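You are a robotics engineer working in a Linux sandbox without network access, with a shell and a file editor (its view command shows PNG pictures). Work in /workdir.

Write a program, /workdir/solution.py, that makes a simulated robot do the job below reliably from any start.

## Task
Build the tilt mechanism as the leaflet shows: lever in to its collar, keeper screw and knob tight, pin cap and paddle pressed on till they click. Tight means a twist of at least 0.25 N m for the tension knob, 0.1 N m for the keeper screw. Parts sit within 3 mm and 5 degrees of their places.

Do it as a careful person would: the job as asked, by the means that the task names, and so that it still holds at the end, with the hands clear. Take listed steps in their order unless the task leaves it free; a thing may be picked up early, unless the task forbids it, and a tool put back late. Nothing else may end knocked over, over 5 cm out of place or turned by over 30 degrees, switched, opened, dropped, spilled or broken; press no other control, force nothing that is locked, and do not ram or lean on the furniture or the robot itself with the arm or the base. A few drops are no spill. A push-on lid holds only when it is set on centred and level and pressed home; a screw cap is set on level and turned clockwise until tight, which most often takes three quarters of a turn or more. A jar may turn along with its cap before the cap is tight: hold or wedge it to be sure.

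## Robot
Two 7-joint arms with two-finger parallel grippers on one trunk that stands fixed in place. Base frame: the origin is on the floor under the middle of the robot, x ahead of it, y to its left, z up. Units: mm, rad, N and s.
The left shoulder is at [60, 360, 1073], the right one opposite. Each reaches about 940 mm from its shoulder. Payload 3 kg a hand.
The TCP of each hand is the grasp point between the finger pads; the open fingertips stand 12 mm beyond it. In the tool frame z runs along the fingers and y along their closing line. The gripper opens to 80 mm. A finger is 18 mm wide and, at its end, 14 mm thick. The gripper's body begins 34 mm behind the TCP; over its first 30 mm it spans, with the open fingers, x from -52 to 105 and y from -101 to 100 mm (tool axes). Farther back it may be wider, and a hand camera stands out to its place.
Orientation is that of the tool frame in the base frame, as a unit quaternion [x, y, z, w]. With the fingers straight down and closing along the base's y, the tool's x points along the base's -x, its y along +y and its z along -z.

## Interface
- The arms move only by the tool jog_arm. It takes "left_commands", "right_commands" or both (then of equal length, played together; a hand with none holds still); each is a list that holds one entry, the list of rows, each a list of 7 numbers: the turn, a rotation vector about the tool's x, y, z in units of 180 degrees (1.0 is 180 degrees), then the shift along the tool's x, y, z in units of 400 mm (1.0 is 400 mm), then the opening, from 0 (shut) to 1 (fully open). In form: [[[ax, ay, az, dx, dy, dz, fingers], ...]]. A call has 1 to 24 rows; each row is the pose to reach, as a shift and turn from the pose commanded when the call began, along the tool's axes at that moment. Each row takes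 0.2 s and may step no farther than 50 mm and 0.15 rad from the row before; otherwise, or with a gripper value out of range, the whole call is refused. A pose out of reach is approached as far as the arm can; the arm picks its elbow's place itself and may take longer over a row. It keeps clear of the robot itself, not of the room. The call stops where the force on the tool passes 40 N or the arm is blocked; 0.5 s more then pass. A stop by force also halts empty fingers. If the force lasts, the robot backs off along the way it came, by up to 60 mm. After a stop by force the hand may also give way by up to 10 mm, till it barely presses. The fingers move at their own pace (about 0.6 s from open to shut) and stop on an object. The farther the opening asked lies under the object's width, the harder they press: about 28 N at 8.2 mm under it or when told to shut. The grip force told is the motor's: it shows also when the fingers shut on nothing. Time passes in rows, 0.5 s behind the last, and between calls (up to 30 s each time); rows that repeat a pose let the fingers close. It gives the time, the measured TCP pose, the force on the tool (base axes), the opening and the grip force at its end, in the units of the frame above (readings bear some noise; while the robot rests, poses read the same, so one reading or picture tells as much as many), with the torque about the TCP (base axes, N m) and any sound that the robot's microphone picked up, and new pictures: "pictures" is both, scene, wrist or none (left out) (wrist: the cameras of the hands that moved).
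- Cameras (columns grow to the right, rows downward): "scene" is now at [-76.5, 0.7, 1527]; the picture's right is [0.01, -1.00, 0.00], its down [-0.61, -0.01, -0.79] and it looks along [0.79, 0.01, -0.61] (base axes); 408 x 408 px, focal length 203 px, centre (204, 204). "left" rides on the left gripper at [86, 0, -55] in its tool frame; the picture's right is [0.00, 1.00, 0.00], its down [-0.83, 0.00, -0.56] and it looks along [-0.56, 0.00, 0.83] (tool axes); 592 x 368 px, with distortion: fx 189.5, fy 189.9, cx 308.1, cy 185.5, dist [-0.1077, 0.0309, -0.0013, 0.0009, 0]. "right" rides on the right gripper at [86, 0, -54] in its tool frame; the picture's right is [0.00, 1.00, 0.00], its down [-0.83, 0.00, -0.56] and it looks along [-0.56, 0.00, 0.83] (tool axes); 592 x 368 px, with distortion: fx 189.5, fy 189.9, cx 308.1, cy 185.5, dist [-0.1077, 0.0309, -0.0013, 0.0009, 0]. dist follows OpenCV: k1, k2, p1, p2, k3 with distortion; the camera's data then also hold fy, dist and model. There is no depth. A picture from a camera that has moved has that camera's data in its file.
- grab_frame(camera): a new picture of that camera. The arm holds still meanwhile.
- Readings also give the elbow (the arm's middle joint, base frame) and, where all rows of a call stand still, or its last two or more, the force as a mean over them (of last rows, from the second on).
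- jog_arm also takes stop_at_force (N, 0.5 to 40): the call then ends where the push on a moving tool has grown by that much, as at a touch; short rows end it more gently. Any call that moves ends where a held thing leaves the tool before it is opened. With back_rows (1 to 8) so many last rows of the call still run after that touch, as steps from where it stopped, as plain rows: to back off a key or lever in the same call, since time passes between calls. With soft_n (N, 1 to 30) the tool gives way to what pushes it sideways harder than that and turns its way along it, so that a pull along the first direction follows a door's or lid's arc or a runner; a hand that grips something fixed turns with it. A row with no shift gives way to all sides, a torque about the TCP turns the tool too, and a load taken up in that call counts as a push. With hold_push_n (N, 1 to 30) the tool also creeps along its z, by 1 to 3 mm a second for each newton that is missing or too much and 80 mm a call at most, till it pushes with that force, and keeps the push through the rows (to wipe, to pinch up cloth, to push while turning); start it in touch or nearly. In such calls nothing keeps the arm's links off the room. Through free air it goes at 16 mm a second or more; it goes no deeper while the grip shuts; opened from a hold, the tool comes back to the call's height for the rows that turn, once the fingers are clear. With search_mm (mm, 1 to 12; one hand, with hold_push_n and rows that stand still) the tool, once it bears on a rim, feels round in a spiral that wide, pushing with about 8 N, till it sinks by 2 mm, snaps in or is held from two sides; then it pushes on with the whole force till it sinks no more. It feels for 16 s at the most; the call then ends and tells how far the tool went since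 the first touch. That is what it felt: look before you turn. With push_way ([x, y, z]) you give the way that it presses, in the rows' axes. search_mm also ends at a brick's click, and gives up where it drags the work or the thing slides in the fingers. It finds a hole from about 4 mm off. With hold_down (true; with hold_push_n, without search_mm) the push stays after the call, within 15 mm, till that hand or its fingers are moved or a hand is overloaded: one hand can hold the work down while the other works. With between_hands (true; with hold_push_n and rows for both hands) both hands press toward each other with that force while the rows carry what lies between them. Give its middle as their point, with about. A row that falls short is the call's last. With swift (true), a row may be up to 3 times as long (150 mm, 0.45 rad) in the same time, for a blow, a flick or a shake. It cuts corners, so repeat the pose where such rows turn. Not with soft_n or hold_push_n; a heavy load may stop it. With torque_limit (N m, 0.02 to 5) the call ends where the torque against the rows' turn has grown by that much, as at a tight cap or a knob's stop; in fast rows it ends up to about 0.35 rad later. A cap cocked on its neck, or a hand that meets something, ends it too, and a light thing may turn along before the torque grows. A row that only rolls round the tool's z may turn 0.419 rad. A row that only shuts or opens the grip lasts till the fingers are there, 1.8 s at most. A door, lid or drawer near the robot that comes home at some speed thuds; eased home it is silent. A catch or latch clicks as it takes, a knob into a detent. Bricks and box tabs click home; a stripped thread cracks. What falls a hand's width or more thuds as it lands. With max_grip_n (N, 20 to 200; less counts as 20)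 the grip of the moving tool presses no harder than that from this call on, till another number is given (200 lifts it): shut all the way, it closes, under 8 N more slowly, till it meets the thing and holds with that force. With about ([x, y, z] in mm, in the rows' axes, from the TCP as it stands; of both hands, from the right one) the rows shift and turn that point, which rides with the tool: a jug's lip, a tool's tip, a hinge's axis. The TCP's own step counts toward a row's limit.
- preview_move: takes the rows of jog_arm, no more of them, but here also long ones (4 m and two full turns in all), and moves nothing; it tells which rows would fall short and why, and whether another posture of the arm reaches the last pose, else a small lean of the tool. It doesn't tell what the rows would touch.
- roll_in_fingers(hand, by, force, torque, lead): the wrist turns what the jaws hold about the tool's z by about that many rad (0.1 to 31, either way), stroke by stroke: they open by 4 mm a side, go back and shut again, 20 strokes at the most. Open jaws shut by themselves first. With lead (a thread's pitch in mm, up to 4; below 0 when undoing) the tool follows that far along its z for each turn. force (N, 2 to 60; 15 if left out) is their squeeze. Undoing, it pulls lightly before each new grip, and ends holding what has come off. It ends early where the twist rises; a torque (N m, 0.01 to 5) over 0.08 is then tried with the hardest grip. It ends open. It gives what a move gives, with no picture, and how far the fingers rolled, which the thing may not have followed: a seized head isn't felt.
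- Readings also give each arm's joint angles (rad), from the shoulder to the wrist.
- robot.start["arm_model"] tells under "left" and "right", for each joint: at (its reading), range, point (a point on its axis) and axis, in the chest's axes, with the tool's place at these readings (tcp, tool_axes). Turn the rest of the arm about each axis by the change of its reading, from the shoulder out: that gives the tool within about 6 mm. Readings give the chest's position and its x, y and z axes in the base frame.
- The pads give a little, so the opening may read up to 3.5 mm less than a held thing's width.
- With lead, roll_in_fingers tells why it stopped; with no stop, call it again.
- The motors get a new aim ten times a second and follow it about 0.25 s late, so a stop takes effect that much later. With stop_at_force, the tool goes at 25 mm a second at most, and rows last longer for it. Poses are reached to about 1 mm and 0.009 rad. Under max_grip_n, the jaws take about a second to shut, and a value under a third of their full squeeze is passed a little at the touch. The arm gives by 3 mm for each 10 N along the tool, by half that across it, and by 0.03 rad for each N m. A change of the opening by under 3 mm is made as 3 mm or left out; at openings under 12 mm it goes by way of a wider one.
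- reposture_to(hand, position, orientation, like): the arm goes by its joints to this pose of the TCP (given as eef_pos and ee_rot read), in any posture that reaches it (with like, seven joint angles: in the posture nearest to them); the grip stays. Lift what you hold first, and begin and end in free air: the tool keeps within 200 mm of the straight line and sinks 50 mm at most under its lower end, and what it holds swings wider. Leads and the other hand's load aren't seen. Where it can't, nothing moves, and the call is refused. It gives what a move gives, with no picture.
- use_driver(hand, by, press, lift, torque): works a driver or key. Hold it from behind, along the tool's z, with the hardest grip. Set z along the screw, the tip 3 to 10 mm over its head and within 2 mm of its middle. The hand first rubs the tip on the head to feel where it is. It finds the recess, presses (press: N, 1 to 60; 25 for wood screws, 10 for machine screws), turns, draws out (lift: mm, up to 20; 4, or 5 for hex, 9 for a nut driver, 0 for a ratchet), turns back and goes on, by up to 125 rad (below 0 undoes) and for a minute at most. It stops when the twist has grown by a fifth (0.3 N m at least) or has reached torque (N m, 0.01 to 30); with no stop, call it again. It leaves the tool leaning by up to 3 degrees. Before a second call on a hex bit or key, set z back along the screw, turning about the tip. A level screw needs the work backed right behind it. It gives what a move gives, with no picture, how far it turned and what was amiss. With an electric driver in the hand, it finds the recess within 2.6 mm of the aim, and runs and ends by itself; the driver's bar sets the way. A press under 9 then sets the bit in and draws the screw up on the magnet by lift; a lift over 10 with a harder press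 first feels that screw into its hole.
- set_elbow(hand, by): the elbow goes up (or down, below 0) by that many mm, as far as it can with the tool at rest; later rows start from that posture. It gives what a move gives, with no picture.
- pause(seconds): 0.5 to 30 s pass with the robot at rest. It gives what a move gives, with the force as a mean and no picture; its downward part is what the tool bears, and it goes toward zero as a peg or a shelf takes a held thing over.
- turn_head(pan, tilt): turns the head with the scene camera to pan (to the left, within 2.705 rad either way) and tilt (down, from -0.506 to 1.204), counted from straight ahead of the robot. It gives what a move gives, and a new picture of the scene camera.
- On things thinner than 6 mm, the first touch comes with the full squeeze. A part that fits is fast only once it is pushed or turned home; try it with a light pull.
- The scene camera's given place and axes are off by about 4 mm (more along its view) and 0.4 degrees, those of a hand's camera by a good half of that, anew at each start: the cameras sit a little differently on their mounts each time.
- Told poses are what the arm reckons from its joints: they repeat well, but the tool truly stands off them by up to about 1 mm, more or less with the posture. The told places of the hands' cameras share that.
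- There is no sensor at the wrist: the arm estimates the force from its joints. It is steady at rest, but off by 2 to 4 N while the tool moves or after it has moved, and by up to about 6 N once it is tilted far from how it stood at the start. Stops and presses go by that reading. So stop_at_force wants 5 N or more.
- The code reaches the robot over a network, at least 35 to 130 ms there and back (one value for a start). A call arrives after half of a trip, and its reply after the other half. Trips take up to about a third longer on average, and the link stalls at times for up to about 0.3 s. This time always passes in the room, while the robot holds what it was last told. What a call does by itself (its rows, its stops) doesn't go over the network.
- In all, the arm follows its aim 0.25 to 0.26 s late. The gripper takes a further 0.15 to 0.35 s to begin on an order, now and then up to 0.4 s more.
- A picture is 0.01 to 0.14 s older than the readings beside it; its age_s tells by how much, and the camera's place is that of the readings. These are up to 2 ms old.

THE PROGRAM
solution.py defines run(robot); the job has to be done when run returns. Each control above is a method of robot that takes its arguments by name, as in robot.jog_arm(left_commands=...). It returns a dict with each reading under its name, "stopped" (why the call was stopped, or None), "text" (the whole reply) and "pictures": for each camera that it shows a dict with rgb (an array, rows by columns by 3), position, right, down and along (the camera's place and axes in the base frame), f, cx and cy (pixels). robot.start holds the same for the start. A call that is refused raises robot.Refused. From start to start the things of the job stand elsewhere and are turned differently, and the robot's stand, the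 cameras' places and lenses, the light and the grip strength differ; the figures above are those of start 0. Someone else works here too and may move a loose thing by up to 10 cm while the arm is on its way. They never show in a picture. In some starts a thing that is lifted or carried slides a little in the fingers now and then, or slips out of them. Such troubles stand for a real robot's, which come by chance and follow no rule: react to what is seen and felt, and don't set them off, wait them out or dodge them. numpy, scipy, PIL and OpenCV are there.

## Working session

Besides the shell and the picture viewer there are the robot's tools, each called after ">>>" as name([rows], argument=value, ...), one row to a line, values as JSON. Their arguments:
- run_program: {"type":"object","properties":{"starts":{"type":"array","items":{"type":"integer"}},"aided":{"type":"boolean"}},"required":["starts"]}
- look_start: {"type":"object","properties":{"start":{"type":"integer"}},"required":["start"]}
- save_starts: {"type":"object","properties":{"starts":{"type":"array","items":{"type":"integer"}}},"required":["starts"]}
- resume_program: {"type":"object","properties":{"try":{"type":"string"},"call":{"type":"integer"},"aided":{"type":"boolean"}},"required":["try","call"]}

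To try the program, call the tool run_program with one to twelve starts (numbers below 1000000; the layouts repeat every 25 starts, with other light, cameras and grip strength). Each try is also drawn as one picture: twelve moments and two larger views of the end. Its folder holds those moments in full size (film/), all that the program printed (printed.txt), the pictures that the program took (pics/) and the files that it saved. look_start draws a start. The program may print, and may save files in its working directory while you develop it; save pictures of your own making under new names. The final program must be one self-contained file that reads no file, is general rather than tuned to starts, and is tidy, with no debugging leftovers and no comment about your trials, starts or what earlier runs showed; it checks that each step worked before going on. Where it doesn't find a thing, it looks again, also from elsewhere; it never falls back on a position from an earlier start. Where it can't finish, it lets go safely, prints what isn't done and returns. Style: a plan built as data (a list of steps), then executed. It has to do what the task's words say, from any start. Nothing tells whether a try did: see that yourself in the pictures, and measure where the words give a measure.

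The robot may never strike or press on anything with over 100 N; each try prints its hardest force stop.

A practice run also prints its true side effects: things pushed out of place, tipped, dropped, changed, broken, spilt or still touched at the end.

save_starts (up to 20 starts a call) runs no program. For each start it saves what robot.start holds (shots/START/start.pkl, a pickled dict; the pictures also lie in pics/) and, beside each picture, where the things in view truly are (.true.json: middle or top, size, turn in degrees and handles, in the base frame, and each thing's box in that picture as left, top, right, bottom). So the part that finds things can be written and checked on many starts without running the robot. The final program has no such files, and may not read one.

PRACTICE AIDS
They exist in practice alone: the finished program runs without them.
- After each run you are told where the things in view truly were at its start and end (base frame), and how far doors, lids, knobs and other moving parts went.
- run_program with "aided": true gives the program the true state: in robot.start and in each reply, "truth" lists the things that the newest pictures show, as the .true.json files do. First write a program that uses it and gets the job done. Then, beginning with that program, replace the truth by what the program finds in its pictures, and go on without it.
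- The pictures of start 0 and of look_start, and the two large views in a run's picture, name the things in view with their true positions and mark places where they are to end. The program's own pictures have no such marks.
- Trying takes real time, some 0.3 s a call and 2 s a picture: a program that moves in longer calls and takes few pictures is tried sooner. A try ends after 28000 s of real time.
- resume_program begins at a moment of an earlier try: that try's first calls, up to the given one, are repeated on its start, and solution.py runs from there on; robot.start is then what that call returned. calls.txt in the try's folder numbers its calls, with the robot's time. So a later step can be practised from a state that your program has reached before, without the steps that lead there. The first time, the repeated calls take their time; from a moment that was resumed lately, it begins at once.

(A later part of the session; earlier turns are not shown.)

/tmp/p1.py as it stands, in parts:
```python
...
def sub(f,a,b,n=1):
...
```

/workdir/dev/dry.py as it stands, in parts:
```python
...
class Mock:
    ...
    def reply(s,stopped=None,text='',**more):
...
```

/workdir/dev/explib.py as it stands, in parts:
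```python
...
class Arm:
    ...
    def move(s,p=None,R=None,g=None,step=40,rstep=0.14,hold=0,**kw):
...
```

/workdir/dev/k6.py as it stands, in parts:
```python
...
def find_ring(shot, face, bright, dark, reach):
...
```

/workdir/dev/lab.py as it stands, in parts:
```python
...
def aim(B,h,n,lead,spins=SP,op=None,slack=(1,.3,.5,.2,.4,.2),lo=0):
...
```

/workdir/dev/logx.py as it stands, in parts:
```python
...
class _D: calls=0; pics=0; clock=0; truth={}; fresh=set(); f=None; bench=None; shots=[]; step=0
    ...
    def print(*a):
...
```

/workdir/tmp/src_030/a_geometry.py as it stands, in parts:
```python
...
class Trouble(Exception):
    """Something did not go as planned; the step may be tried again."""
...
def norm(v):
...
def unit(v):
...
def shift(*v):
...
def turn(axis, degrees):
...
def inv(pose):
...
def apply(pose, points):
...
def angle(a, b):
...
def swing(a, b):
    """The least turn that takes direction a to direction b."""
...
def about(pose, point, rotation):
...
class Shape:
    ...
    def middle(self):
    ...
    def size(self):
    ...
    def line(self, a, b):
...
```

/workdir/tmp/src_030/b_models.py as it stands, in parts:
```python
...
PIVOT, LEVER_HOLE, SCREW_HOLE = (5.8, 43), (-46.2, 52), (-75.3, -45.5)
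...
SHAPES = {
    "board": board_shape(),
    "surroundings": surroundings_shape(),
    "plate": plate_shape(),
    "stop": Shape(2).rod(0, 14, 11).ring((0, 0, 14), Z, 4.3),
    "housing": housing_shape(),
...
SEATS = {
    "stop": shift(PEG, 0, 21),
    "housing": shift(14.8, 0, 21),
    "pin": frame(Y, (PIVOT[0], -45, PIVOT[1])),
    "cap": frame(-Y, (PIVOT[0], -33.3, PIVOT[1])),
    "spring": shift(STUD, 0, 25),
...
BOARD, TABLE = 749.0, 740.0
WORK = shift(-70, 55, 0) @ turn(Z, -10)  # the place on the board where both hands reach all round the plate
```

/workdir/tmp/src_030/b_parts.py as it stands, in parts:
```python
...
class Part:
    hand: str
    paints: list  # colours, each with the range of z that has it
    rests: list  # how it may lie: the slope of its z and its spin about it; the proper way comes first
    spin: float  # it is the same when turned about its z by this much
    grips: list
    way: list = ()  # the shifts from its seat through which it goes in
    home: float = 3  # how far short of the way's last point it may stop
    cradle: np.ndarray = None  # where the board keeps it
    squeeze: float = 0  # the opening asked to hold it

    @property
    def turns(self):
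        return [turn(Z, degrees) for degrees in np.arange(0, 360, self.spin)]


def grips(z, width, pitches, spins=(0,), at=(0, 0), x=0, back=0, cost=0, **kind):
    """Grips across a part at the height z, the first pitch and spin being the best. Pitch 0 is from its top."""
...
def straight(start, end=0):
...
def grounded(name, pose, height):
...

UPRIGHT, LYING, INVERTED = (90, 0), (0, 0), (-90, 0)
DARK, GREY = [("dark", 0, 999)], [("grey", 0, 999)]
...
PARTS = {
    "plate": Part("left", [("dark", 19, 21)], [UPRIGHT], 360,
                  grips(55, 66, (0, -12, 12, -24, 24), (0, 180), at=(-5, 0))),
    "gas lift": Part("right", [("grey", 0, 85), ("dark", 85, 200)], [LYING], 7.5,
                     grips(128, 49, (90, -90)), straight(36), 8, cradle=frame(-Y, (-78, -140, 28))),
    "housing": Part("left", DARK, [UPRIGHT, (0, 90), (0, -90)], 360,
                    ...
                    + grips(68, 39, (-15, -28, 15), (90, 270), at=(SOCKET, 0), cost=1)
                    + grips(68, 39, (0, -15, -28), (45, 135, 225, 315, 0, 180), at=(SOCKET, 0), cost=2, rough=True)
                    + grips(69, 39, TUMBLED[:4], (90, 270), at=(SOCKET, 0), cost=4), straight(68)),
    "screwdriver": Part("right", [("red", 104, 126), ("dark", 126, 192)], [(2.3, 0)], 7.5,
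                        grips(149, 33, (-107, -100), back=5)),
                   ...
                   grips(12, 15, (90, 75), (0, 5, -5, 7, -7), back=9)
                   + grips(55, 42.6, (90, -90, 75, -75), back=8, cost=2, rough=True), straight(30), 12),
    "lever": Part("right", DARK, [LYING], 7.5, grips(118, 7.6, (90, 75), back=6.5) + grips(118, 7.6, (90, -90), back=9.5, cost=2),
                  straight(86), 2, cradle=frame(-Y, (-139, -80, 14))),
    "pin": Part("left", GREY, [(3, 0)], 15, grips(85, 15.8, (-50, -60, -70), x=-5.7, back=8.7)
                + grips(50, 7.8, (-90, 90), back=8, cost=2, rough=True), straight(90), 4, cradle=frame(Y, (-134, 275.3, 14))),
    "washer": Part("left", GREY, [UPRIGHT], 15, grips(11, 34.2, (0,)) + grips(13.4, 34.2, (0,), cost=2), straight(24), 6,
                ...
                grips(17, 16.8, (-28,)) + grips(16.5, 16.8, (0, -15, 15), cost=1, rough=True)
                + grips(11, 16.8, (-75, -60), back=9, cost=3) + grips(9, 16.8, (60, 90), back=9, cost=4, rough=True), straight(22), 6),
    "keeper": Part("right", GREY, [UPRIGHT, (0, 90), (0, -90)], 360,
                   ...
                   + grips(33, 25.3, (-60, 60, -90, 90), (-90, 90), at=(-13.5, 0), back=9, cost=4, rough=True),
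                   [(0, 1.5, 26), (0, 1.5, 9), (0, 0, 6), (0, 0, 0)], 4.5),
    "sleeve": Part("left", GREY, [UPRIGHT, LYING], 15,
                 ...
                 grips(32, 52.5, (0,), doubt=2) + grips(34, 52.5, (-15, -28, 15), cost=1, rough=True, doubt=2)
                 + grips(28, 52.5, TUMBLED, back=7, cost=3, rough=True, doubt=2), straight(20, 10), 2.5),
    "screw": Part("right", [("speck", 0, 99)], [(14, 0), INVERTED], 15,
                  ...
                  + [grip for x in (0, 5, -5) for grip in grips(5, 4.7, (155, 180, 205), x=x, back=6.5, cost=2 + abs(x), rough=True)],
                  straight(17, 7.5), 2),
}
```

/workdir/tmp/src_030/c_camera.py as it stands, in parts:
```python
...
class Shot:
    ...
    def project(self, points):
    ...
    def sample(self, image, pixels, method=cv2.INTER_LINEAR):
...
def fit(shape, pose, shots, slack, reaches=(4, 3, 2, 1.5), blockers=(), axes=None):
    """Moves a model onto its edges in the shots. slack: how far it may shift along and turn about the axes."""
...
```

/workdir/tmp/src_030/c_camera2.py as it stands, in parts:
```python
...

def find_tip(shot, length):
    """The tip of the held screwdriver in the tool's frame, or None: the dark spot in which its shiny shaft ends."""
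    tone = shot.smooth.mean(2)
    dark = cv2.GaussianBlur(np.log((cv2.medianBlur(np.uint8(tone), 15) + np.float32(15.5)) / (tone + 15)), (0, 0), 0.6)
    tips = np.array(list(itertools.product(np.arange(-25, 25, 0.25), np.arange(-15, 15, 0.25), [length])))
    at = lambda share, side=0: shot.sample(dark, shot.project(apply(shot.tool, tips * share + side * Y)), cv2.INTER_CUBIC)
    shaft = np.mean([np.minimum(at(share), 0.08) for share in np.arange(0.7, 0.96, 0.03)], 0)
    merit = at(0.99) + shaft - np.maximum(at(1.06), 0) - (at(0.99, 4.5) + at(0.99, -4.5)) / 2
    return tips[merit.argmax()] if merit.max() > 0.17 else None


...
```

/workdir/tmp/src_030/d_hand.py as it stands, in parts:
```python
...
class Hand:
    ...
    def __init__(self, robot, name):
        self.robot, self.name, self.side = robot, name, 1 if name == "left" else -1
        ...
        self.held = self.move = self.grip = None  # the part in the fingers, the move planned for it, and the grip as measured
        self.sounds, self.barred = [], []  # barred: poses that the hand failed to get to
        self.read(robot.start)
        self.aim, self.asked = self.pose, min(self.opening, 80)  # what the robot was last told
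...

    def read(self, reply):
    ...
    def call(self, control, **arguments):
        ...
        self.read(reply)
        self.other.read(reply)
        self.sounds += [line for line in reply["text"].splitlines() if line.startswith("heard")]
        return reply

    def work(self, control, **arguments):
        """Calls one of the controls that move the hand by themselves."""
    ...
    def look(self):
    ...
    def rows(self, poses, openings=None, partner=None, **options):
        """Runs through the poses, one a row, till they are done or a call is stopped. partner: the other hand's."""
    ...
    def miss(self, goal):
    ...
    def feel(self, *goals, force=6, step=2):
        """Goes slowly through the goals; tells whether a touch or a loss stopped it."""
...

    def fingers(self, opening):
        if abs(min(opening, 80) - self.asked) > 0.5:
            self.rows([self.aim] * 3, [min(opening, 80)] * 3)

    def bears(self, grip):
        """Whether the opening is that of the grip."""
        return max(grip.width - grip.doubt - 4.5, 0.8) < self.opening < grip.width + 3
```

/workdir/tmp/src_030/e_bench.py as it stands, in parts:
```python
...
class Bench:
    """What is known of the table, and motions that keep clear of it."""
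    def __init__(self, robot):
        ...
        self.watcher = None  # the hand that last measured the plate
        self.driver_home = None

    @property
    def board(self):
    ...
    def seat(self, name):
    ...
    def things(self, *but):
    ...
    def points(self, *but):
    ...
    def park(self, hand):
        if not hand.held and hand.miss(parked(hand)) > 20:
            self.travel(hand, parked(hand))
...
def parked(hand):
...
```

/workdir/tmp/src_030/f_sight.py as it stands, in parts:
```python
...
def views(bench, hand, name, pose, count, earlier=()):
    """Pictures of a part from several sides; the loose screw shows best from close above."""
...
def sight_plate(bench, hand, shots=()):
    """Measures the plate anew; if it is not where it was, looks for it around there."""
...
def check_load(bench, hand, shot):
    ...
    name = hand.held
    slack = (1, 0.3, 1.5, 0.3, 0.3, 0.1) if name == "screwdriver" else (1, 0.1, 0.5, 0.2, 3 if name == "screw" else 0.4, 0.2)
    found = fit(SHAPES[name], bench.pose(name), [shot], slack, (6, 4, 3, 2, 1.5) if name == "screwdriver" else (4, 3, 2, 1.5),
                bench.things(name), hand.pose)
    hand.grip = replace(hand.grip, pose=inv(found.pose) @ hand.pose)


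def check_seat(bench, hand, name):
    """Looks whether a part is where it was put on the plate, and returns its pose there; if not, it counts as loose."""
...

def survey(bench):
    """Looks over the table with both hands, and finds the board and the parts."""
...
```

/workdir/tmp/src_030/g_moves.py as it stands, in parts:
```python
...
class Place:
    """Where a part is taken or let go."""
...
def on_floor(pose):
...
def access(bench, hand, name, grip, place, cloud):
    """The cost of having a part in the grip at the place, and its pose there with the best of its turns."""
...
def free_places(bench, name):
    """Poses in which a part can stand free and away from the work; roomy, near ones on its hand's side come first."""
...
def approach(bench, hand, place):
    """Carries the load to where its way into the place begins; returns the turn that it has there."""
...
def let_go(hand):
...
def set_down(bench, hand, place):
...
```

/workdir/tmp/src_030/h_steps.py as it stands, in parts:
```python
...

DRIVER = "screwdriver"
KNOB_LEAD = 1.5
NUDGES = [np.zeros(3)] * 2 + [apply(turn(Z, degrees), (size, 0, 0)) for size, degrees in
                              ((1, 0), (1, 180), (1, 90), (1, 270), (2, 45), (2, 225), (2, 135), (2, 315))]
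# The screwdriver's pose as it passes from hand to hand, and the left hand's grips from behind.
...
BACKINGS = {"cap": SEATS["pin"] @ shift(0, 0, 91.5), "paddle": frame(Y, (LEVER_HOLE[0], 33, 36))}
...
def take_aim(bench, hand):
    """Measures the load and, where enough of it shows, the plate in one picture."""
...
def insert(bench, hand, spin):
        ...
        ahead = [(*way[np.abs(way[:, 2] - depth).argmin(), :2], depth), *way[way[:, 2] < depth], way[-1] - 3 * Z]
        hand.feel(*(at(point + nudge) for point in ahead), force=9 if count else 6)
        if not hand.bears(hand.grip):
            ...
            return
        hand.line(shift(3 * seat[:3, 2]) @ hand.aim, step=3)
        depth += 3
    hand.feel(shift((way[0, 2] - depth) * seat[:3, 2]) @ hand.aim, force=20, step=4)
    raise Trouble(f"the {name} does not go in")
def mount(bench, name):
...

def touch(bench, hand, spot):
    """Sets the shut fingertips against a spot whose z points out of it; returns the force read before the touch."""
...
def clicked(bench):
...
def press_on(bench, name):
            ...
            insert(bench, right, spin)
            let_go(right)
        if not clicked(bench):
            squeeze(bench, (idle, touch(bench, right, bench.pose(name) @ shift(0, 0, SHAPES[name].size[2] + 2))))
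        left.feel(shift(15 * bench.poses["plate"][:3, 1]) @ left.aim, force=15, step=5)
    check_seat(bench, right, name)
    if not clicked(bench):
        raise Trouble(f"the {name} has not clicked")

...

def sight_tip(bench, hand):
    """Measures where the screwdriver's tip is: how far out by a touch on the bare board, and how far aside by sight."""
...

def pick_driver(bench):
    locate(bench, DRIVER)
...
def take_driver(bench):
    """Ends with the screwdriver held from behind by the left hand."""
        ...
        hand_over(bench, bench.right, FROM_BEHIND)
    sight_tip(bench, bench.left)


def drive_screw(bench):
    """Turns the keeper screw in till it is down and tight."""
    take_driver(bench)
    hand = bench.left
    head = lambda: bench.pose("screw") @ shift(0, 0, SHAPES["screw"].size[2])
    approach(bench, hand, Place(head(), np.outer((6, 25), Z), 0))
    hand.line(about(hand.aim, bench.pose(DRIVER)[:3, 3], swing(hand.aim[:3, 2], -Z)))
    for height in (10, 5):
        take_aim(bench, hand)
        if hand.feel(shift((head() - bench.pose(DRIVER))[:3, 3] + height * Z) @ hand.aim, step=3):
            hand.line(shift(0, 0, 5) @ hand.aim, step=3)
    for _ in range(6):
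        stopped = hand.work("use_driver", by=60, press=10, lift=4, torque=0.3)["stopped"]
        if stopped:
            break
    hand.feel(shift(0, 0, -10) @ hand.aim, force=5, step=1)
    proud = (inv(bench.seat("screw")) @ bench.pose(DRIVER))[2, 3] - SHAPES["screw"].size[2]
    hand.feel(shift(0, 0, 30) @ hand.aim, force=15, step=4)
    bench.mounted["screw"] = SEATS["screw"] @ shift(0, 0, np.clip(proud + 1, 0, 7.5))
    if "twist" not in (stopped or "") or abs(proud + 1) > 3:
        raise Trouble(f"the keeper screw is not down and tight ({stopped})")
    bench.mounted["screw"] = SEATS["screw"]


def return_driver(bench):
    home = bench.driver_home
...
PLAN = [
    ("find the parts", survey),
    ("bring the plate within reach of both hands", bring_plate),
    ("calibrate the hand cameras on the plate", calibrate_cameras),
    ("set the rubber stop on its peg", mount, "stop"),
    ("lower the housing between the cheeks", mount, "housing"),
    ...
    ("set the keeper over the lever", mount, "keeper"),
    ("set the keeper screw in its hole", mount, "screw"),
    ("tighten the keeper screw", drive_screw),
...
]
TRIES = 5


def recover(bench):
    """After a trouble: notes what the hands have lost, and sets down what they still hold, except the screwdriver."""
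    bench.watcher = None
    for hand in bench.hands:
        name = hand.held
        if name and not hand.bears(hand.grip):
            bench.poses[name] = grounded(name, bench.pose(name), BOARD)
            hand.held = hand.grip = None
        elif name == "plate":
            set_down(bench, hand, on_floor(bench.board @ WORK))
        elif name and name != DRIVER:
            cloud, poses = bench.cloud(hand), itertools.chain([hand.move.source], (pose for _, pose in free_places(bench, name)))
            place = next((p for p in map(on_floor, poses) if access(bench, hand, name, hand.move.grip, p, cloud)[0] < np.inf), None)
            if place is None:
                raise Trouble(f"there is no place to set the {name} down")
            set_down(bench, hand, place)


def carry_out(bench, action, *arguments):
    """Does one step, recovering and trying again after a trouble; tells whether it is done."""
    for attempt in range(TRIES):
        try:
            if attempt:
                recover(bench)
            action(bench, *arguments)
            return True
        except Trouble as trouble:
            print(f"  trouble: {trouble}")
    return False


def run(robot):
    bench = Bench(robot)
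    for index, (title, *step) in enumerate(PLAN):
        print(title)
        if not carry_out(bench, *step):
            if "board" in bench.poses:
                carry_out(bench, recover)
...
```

View /workdir/tmp/v.png

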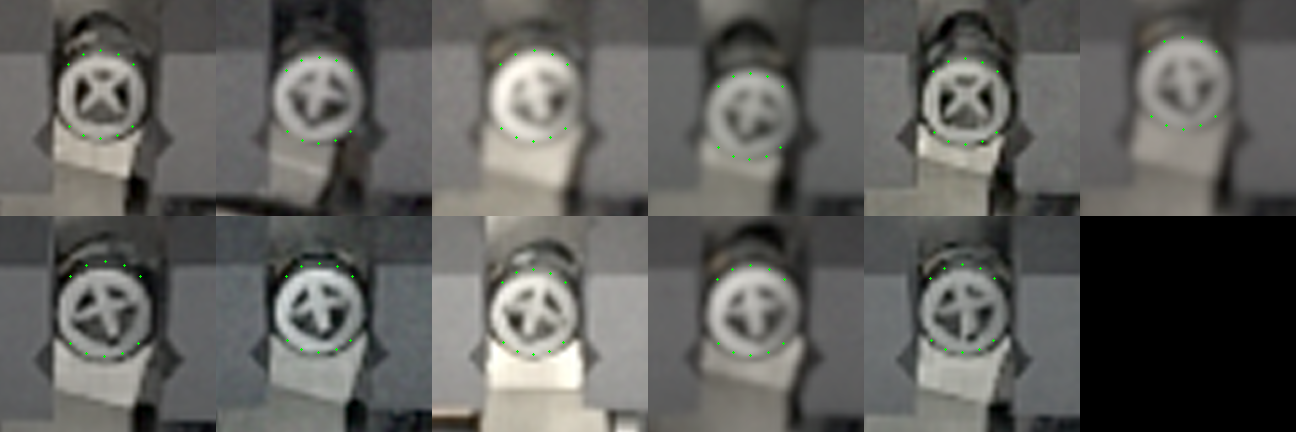

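```bash
cd /workdir; cat > /tmp/e1.py <<'E'
exec(open('/tmp/p1.py').read())
# --- hand: a lost load
sub('d_hand.py','''        self.sounds, self.barred = [], []  # barred: poses that the hand failed to get to
''','''        self.lost = False  # whether the robot has told of a loss since the fingers last moved
        self.sounds, self.barred = [], []  # barred: poses that the hand failed to get to
''')
sub('d_hand.py','''        self.other.read(reply)
''','''        self.other.read(reply)
        self.lost |= "left the tool" in (reply["stopped"] or "")
''')
sub('d_hand.py','''    def fingers(self, opening):
''','''    def fingers(self, opening):
        self.lost = False
''')
sub('d_hand.py','''        """Whether the opening is that of the grip."""
        return max(''','''        """Whether the load is still there, with the opening that the grip should have."""
        return not self.lost and max(''')
# --- ring finder
sub('c_camera2.py','''def find_tip(shot, length):''','''def find_ring(shot, face, bright, dark):
    """Looks on a face, within 3 mm of its origin, for a bright and a dark circle of these radii: the contrast and the centre."""
    spots = np.moveaxis(np.mgrid[-3:3.1:0.25, -3:3.1:0.25, :1], 0, -1).reshape(-1, 1, 3)
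    circle = np.array([turn(Z, degrees)[:3, 0] for degrees in range(0, 360, 15)])
    tones = [shot.sample(shot.tone, shot.project(apply(face, spots + radius * circle))) for radius in (bright, dark)]
    contrast = np.sort(tones[0] - tones[1])[:, :len(circle) // 2].mean(1)
    return contrast.max(), spots[contrast.argmax(), 0]


def find_tip(shot, length):''')
# --- parts
sub('b_parts.py','''    home: float = 3  # how far short of the way's last point it may stop
''','''    home: float = 3  # how far short of the way's last point it may stop
    plain: float = 0.3  # the least share of its edges that shows when it is in its seat
''')
sub('b_parts.py','''    squeeze: float = 0  # the opening asked to hold it
''','''    squeeze: float = 0  # the opening asked to hold it
    pace: float = 2  # its step into the seat, in mm a row
    push: float = 9  # the force at which it counts as held up on its way in
''')
sub('b_parts.py','cost=4), straight(68)),','cost=4), straight(68), plain=0.17),')
sub('b_parts.py','straight(30), 12),','straight(30), 12, 0.2),')
sub('b_parts.py','straight(86), 2, cradle','straight(86), 2, 0.4, cradle')
sub('b_parts.py','straight(90), 4, cradle','straight(90), 4, 0.35, cradle')
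sub('b_parts.py','rough=True), straight(22), 6),','rough=True)\n                + grips(-0.3, 16.8, (152, -152, 160, -160), cost=4, rough=True), straight(22), 6, 0.36),')
sub('b_parts.py','(0, 0, 0)], 4.5),','(0, 0, 0)], 2.6, 0.4, pace=1.2),')
sub('b_parts.py','straight(20, 10), 2.5),','straight(20, 10), 2.5, 0.13),')
sub('b_parts.py','straight(17, 7.5), 2),','[(0.5, 0, 17), (0.5, 0, 10), (0, 0, 7.5)], 2, pace=0.8, push=6),')
# --- sight
sub('f_sight.py','''    slack = (1, 0.3, 1.5, 0.3, 0.3, 0.1) if name == "screwdriver" else (1, 0.1, 0.5, 0.2, 3 if name == "screw" else 0.4, 0.2)
    found = fit(SHAPES[name], bench.pose(name), [shot], slack, (6, 4, 3, 2, 1.5) if name == "screwdriver" else (4, 3, 2, 1.5),
                bench.things(name), hand.pose)
    hand.grip = replace(hand.grip, pose=inv(found.pose) @ hand.pose)
''','''    pose, blockers = bench.pose(name), bench.things(name)
    if name == "screw":
        contrast, centre = find_ring(shot, pose @ shift(0, 0, 14.6), 3.6, 5.2)
        pose = pose @ shift(centre * (contrast > 0 and hand.move.grip is PARTS[name].grips[0]))
    elif name == DRIVER:
        pose = fit(SHAPES[name], pose, [shot], (1, 0.3, 1.5, 0.3, 0.3, 0.1), (6, 4, 3, 2, 1.5), blockers, hand.pose).pose
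    else:  # it may have slid down between the pads
        down = unit(hand.pose[:3, 1] * hand.pose[2, 1] - Z)
        fits = [fit(SHAPES[name], shift(slid * down) @ pose, [shot], (1, 0.1, 0.5, 0.2, 0.4, 0.2), blockers=blockers, axes=hand.pose)
                for slid in (0, 3, 6, 9)]
        pose = fits[np.argmax([max(fits[0].support, 0.19), *(np.array([f.support for f in fits[1:]]) * (0.8, 0.72, 0.65))])].pose
    hand.grip = replace(hand.grip, pose=inv(pose) @ hand.pose)
''')
s=open('/workdir/src/f_sight.py').read()
a,b=s.index('def check_seat('),s.index('def survey(')
s=s[:a]+'''def seated(bench, name, shots):
    """The pose of a part if the shots show it where it was put on the plate, else None."""
    put = bench.pose(name)
    if name == "screw":  # it shows best by filling the dark hole in the keeper
        hole = bench.poses["plate"] @ shift(*SCREW_HOLE, 59.5)
        return put if max(find_ring(shot, hole, 5.5, 1.8)[0] for shot in shots) < 0.55 else None
    found = fit(SHAPES[name], put, shots, (2, 2, 2, 2, 2, 2), (5, 4, 3, 2, 1.5), bench.things(name))
    off = norm(apply(found.pose, SHAPES[name].middle) - bench.middle(name))
    return found.pose if found.support > PARTS[name].plain and off < 3.5 and angle(found.pose[:3, 2], put[:3, 2]) < 9 else None


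def check_seat(bench, hand, name):
    """Looks whether a part is where it was put on the plate, and returns its pose there; if not, it counts as loose."""
    shots = []
    for _ in range(3):
        shots = views(bench, hand, name, bench.pose(name), 1, shots)
        sight_plate(bench, hand, shots)
        pose = seated(bench, name, shots)
        if pose is not None:
            return inv(bench.poses["plate"]) @ pose
    bench.poses[name] = bench.pose(name)
    del bench.mounted[name]
    raise Trouble(f"the {name} is not in its seat")


'''+s[b:]
open('/workdir/src/f_sight.py','w').write(s)
# --- bench
sub('e_bench.py','if not hand.held and hand.miss(parked(hand)) > 20:','if hand.held in (None, DRIVER) and hand.miss(parked(hand)) > 20:')
sub('e_bench.py','''        self.driver_home = None
''','''        self.driver_home = None
        self.screw_tight = False
''')
sub('h_steps.py','DRIVER = "screwdriver"\n','')
sub('b_parts.py','UPRIGHT, LYING, INVERTED =','DRIVER = "screwdriver"\nUPRIGHT, LYING, INVERTED =')
sub('b_parts.py','    "screwdriver": Part(','    DRIVER: Part(')
# --- steps
sub('h_steps.py','((1, 0), (1, 180), (1, 90), (1, 270), (2, 45), (2, 225), (2, 135), (2, 315))]','((1, 90), (1, 270), (1, 0), (1, 180), (2, 45), (2, 225), (2, 135), (2, 315), (2.5, 180), (2.5, 0))]')
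sub('h_steps.py','force=9 if count else 6)','force=part.push if count else 6, step=part.pace)')
sub('h_steps.py','''        hand.line(shift(3 * seat[:3, 2]) @ hand.aim, step=3)
        depth += 3
''','''        hand.line(shift(4 * seat[:3, 2]) @ hand.aim, step=4)
        depth += 4
''')
s=open('/workdir/src/h_steps.py').read()
a,b=s.index('def sight_tip('),s.index('def pick_driver(')
s=s[:a]+'''def sight_tip(hand):
    """Measures where the screwdriver's tip is: how far out by a touch on the board below, and how far aside by sight."""
    touched, length = hand.feel(shift(0, 0, -70) @ hand.aim, force=5), hand.pose[2, 3] - BOARD
    hand.line(shift(0, 0, 45) @ hand.aim, step=10)
    tip = find_tip(hand.look(), length) if touched and hand.bears(hand.grip) else None
    if tip is None:
        raise Trouble("the tip of the screwdriver is not to be seen")
    hand.grip = replace(hand.grip, pose=shift(-hand.move.grip.pose[:3, 3]) @ hand.move.grip.pose @ swing(tip, Z) @ shift(-tip))
    return tip


def true_up(bench, hand):
    """Stands the screwdriver on the board and circles over its tip, ever closer, till it sits straight and firm in the fingers."""
    spots = apply(bench.board, list(itertools.product(range(-110, 1, 10), range(100, 390, 10), [0])))
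    spot = spots[cKDTree(bench.points(DRIVER)[:, :2]).query(spots[:, :2])[0].argmax()]
    approach(bench, hand, Place(shift(spot), np.outer((20, 25), Z), 0))
    tip = sight_tip(hand)
    for _ in range(3):
        hand.line(shift(0, 0, -35) @ hand.aim, step=10)
        hand.feel(shift(0, 0, -25) @ hand.aim, force=5)
        over = hand.aim @ shift(tip[0], tip[1], 4)
        spiral = [over @ shift(apply(turn(Z, 1440 * share), (13 * min(8 * share, 1 - share), 0, 0))) for share in np.linspace(0, 1, 45)]
        hand.rows([hand.aim @ shift(0, 0, 4)] * 2 + spiral + [over])
        hand.line(shift(0, 0, 12) @ hand.aim, step=4)
        tip = sight_tip(hand)
        if norm(tip[:2]) < 3:
            return


'''+s[b:]
s=s.replace('    sight_tip(bench, bench.left)\n','    true_up(bench, bench.left)\n')
a,b=s.index('def drive_screw('),s.index('def return_driver(')
s=s[:a]+'''def drive_screw(bench):
    """Turns the keeper screw in till it is down and tight."""
    take_driver(bench)
    hand, length = bench.left, SHAPES["screw"].size[2]
    head = lambda: bench.seat("screw") @ shift(0, 0, PARTS["screw"].way[-1][2] + length)
    approach(bench, hand, Place(head(), np.outer((6, 25), Z), 0))
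    hand.line(about(hand.aim, bench.pose(DRIVER)[:3, 3], swing(hand.aim[:3, 2], -Z)))
    for height in (10, 4):
        take_aim(bench, hand)
        if hand.feel(shift((head() - bench.pose(DRIVER))[:3, 3] + height * Z) @ hand.aim, step=3):
            hand.line(shift(0, 0, 5) @ hand.aim, step=3)
    for _ in range(7):
        stopped = hand.work("use_driver", by=60, press=10, lift=4, torque=0.3)["stopped"]
        if stopped:
            break
    hand.feel(shift(0, 0, -10) @ hand.aim, force=5, step=1)
    proud = (inv(bench.seat("screw")) @ bench.pose(DRIVER))[2, 3] - length + 1
    hand.line(shift(0, 0, 30) @ hand.aim, step=3)
    if "twist" not in (stopped or "") or abs(proud) > 3:
        raise Trouble(f"the keeper screw is not down and tight ({stopped})")
    bench.mounted["screw"], bench.screw_tight = SEATS["screw"], True


'''+s[b:]
s=s.replace('''def touch(bench, hand, spot):''','''def set_screw(bench, name):
    mount(bench, name)
    check_seat(bench, bench.right, "keeper")


def touch(bench, hand, spot):''')
s=s.replace('''its hole", mount, "screw"),''','''its hole", set_screw, "screw"),''')
s=s.replace('''            let_go(right)
        if not clicked(bench):
''','''            let_go(right)
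            if seated(bench, name, [right.look()]) is None:
                left.feel(shift(15 * bench.poses["plate"][:3, 1]) @ left.aim, force=15, step=5)
                check_seat(bench, right, name)
                idle = touch(bench, left, bench.poses["plate"] @ BACKINGS[name])
        if not clicked(bench):
''')
a=s.index('TRIES = 5')
s=s[:a]+'''TRIES = 5


def recover(bench):
    """After a trouble: notes what the hands have lost, and sets down what they still hold, except the screwdriver."""
    bench.watcher = None
    for hand in bench.hands:
        name = hand.held
        if name and not hand.bears(hand.grip):
            bench.poses[name] = grounded(name, bench.pose(name), BOARD)
            hand.held = hand.grip = None
        elif name == "plate":
            set_down(bench, hand, on_floor(bench.board @ WORK))
        elif name and name != DRIVER:
            cloud, poses = bench.cloud(hand), itertools.chain([hand.move.source], (pose for _, pose in free_places(bench, name)))
            place = next((p for p in map(on_floor, poses) if access(bench, hand, name, hand.move.grip, p, cloud)[0] < np.inf), None)
            if place is None:
                raise Trouble(f"there is no place to set the {name} down")
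            set_down(bench, hand, place)


def resume(bench, action):
    """Gets ready to try a step again; the keeper and its screw may have been upset as long as they are loose."""
    recover(bench)
    if action not in (drive_screw, return_driver) and any(hand.held == DRIVER for hand in bench.hands):
        return_driver(bench)
    for name in ("keeper", "screw"):
        if name in bench.mounted and not bench.screw_tight and not bench.right.held:
            check_seat(bench, bench.right, name)


def attempt(bench, action, *arguments):
    try:
        action(bench, *arguments)
        return True
    except Trouble as trouble:
        print(f"  trouble: {trouble}")
        return False


def give_up(bench, steps):
    for action in (recover, return_driver, withdraw):
        if "board" in bench.poses and (action is not return_driver or bench.driver_home is not None):
            any(attempt(bench, action) for _ in range(2))
    print("Not done: " + "; ".join(title for title, *_ in steps))


def run(robot):
    bench, index, failures, went_well = Bench(robot), 0, [0] * len(PLAN), True
    while index < len(PLAN):
        title, action, *part = PLAN[index]
        print(title)
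        went_well = (went_well or attempt(bench, resume, action)) and attempt(bench, action, *part)
        failures[index] += not went_well
        if failures[index] == TRIES:
            return give_up(bench, PLAN[index:])
        undone = [i for i, (_, _, *part) in enumerate(PLAN[:index]) if part and part[0] not in bench.mounted]
        index = min(undone + [index + went_well])
    print("The tilt mechanism is built.")
'''
open('/workdir/src/h_steps.py','w').write(s)
E
python3 /tmp/e1.py; sed -n 1,60p src/a_geometry.py; cat dev/dryall.sh; wc -l dev/dry*.py dev/mock*.py 2>/dev/null
```

```text
"""Builds the chair tilt mechanism of the leaflet with two arms and their hand cameras.

Every part has a small solid model. The models are found in the pictures by their edges, they tell the
planner where a hand has room, and they give each part's seat on the plate. The job itself is the list
PLAN at the end of this file. Lengths are in mm, angles in degrees unless named otherwise; poses are 4 x 4.
"""
import copy
import itertools
import re
from dataclasses import dataclass, field, replace
from functools import cached_property

import cv2
import numpy as np
from scipy.spatial import cKDTree
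from scipy.spatial.transform import Rotation


class Trouble(Exception):
    """Something did not go as planned; the step may be tried again."""


# ---------------------------------------------------------------- poses

X, Y, Z = np.eye(3)


def norm(v):
    return np.linalg.norm(v, axis=-1)


def unit(v):
    v = np.asarray(v, float)
    return v / np.maximum(norm(v), 1e-9)[..., None]


def shift(*v):
    pose = np.eye(4)
    pose[:3, 3] = np.ravel(v)
    return pose


def turn(axis, degrees):
    pose = np.eye(4)
    pose[:3, :3] = cv2.Rodrigues(unit(axis) * np.radians(degrees))[0]
    return pose


def twist(v):
    """The pose that shifts by v[:3] and turns by the rotation vector v[3:]."""
    return shift(v[:3]) @ turn(v[3:], norm(v[3:]))


def rigid(rotation, origin):
    """A pose from a rotation matrix that may have been rounded."""
    pose = shift(origin)
    pose[:3, :3] = Rotation.from_matrix(rotation).as_matrix()
    return pose


cd /workdir; export OMP_NUM_THREADS=1 OPENBLAS_NUM_THREADS=1
echo ${@:-$(seq 0 19)} | tr ' ' '\n' | xargs -P2 -n1 python3 dev/dry.py 2>&1 | sed 's/ calls [0-9]*//; s/ short 0//; s/ | paddle:r g[12] c[0-9.]*//; s/pin:l g2 c[0-9.]*//' | sort -n
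  82 dev/dry.py
  82 total
```

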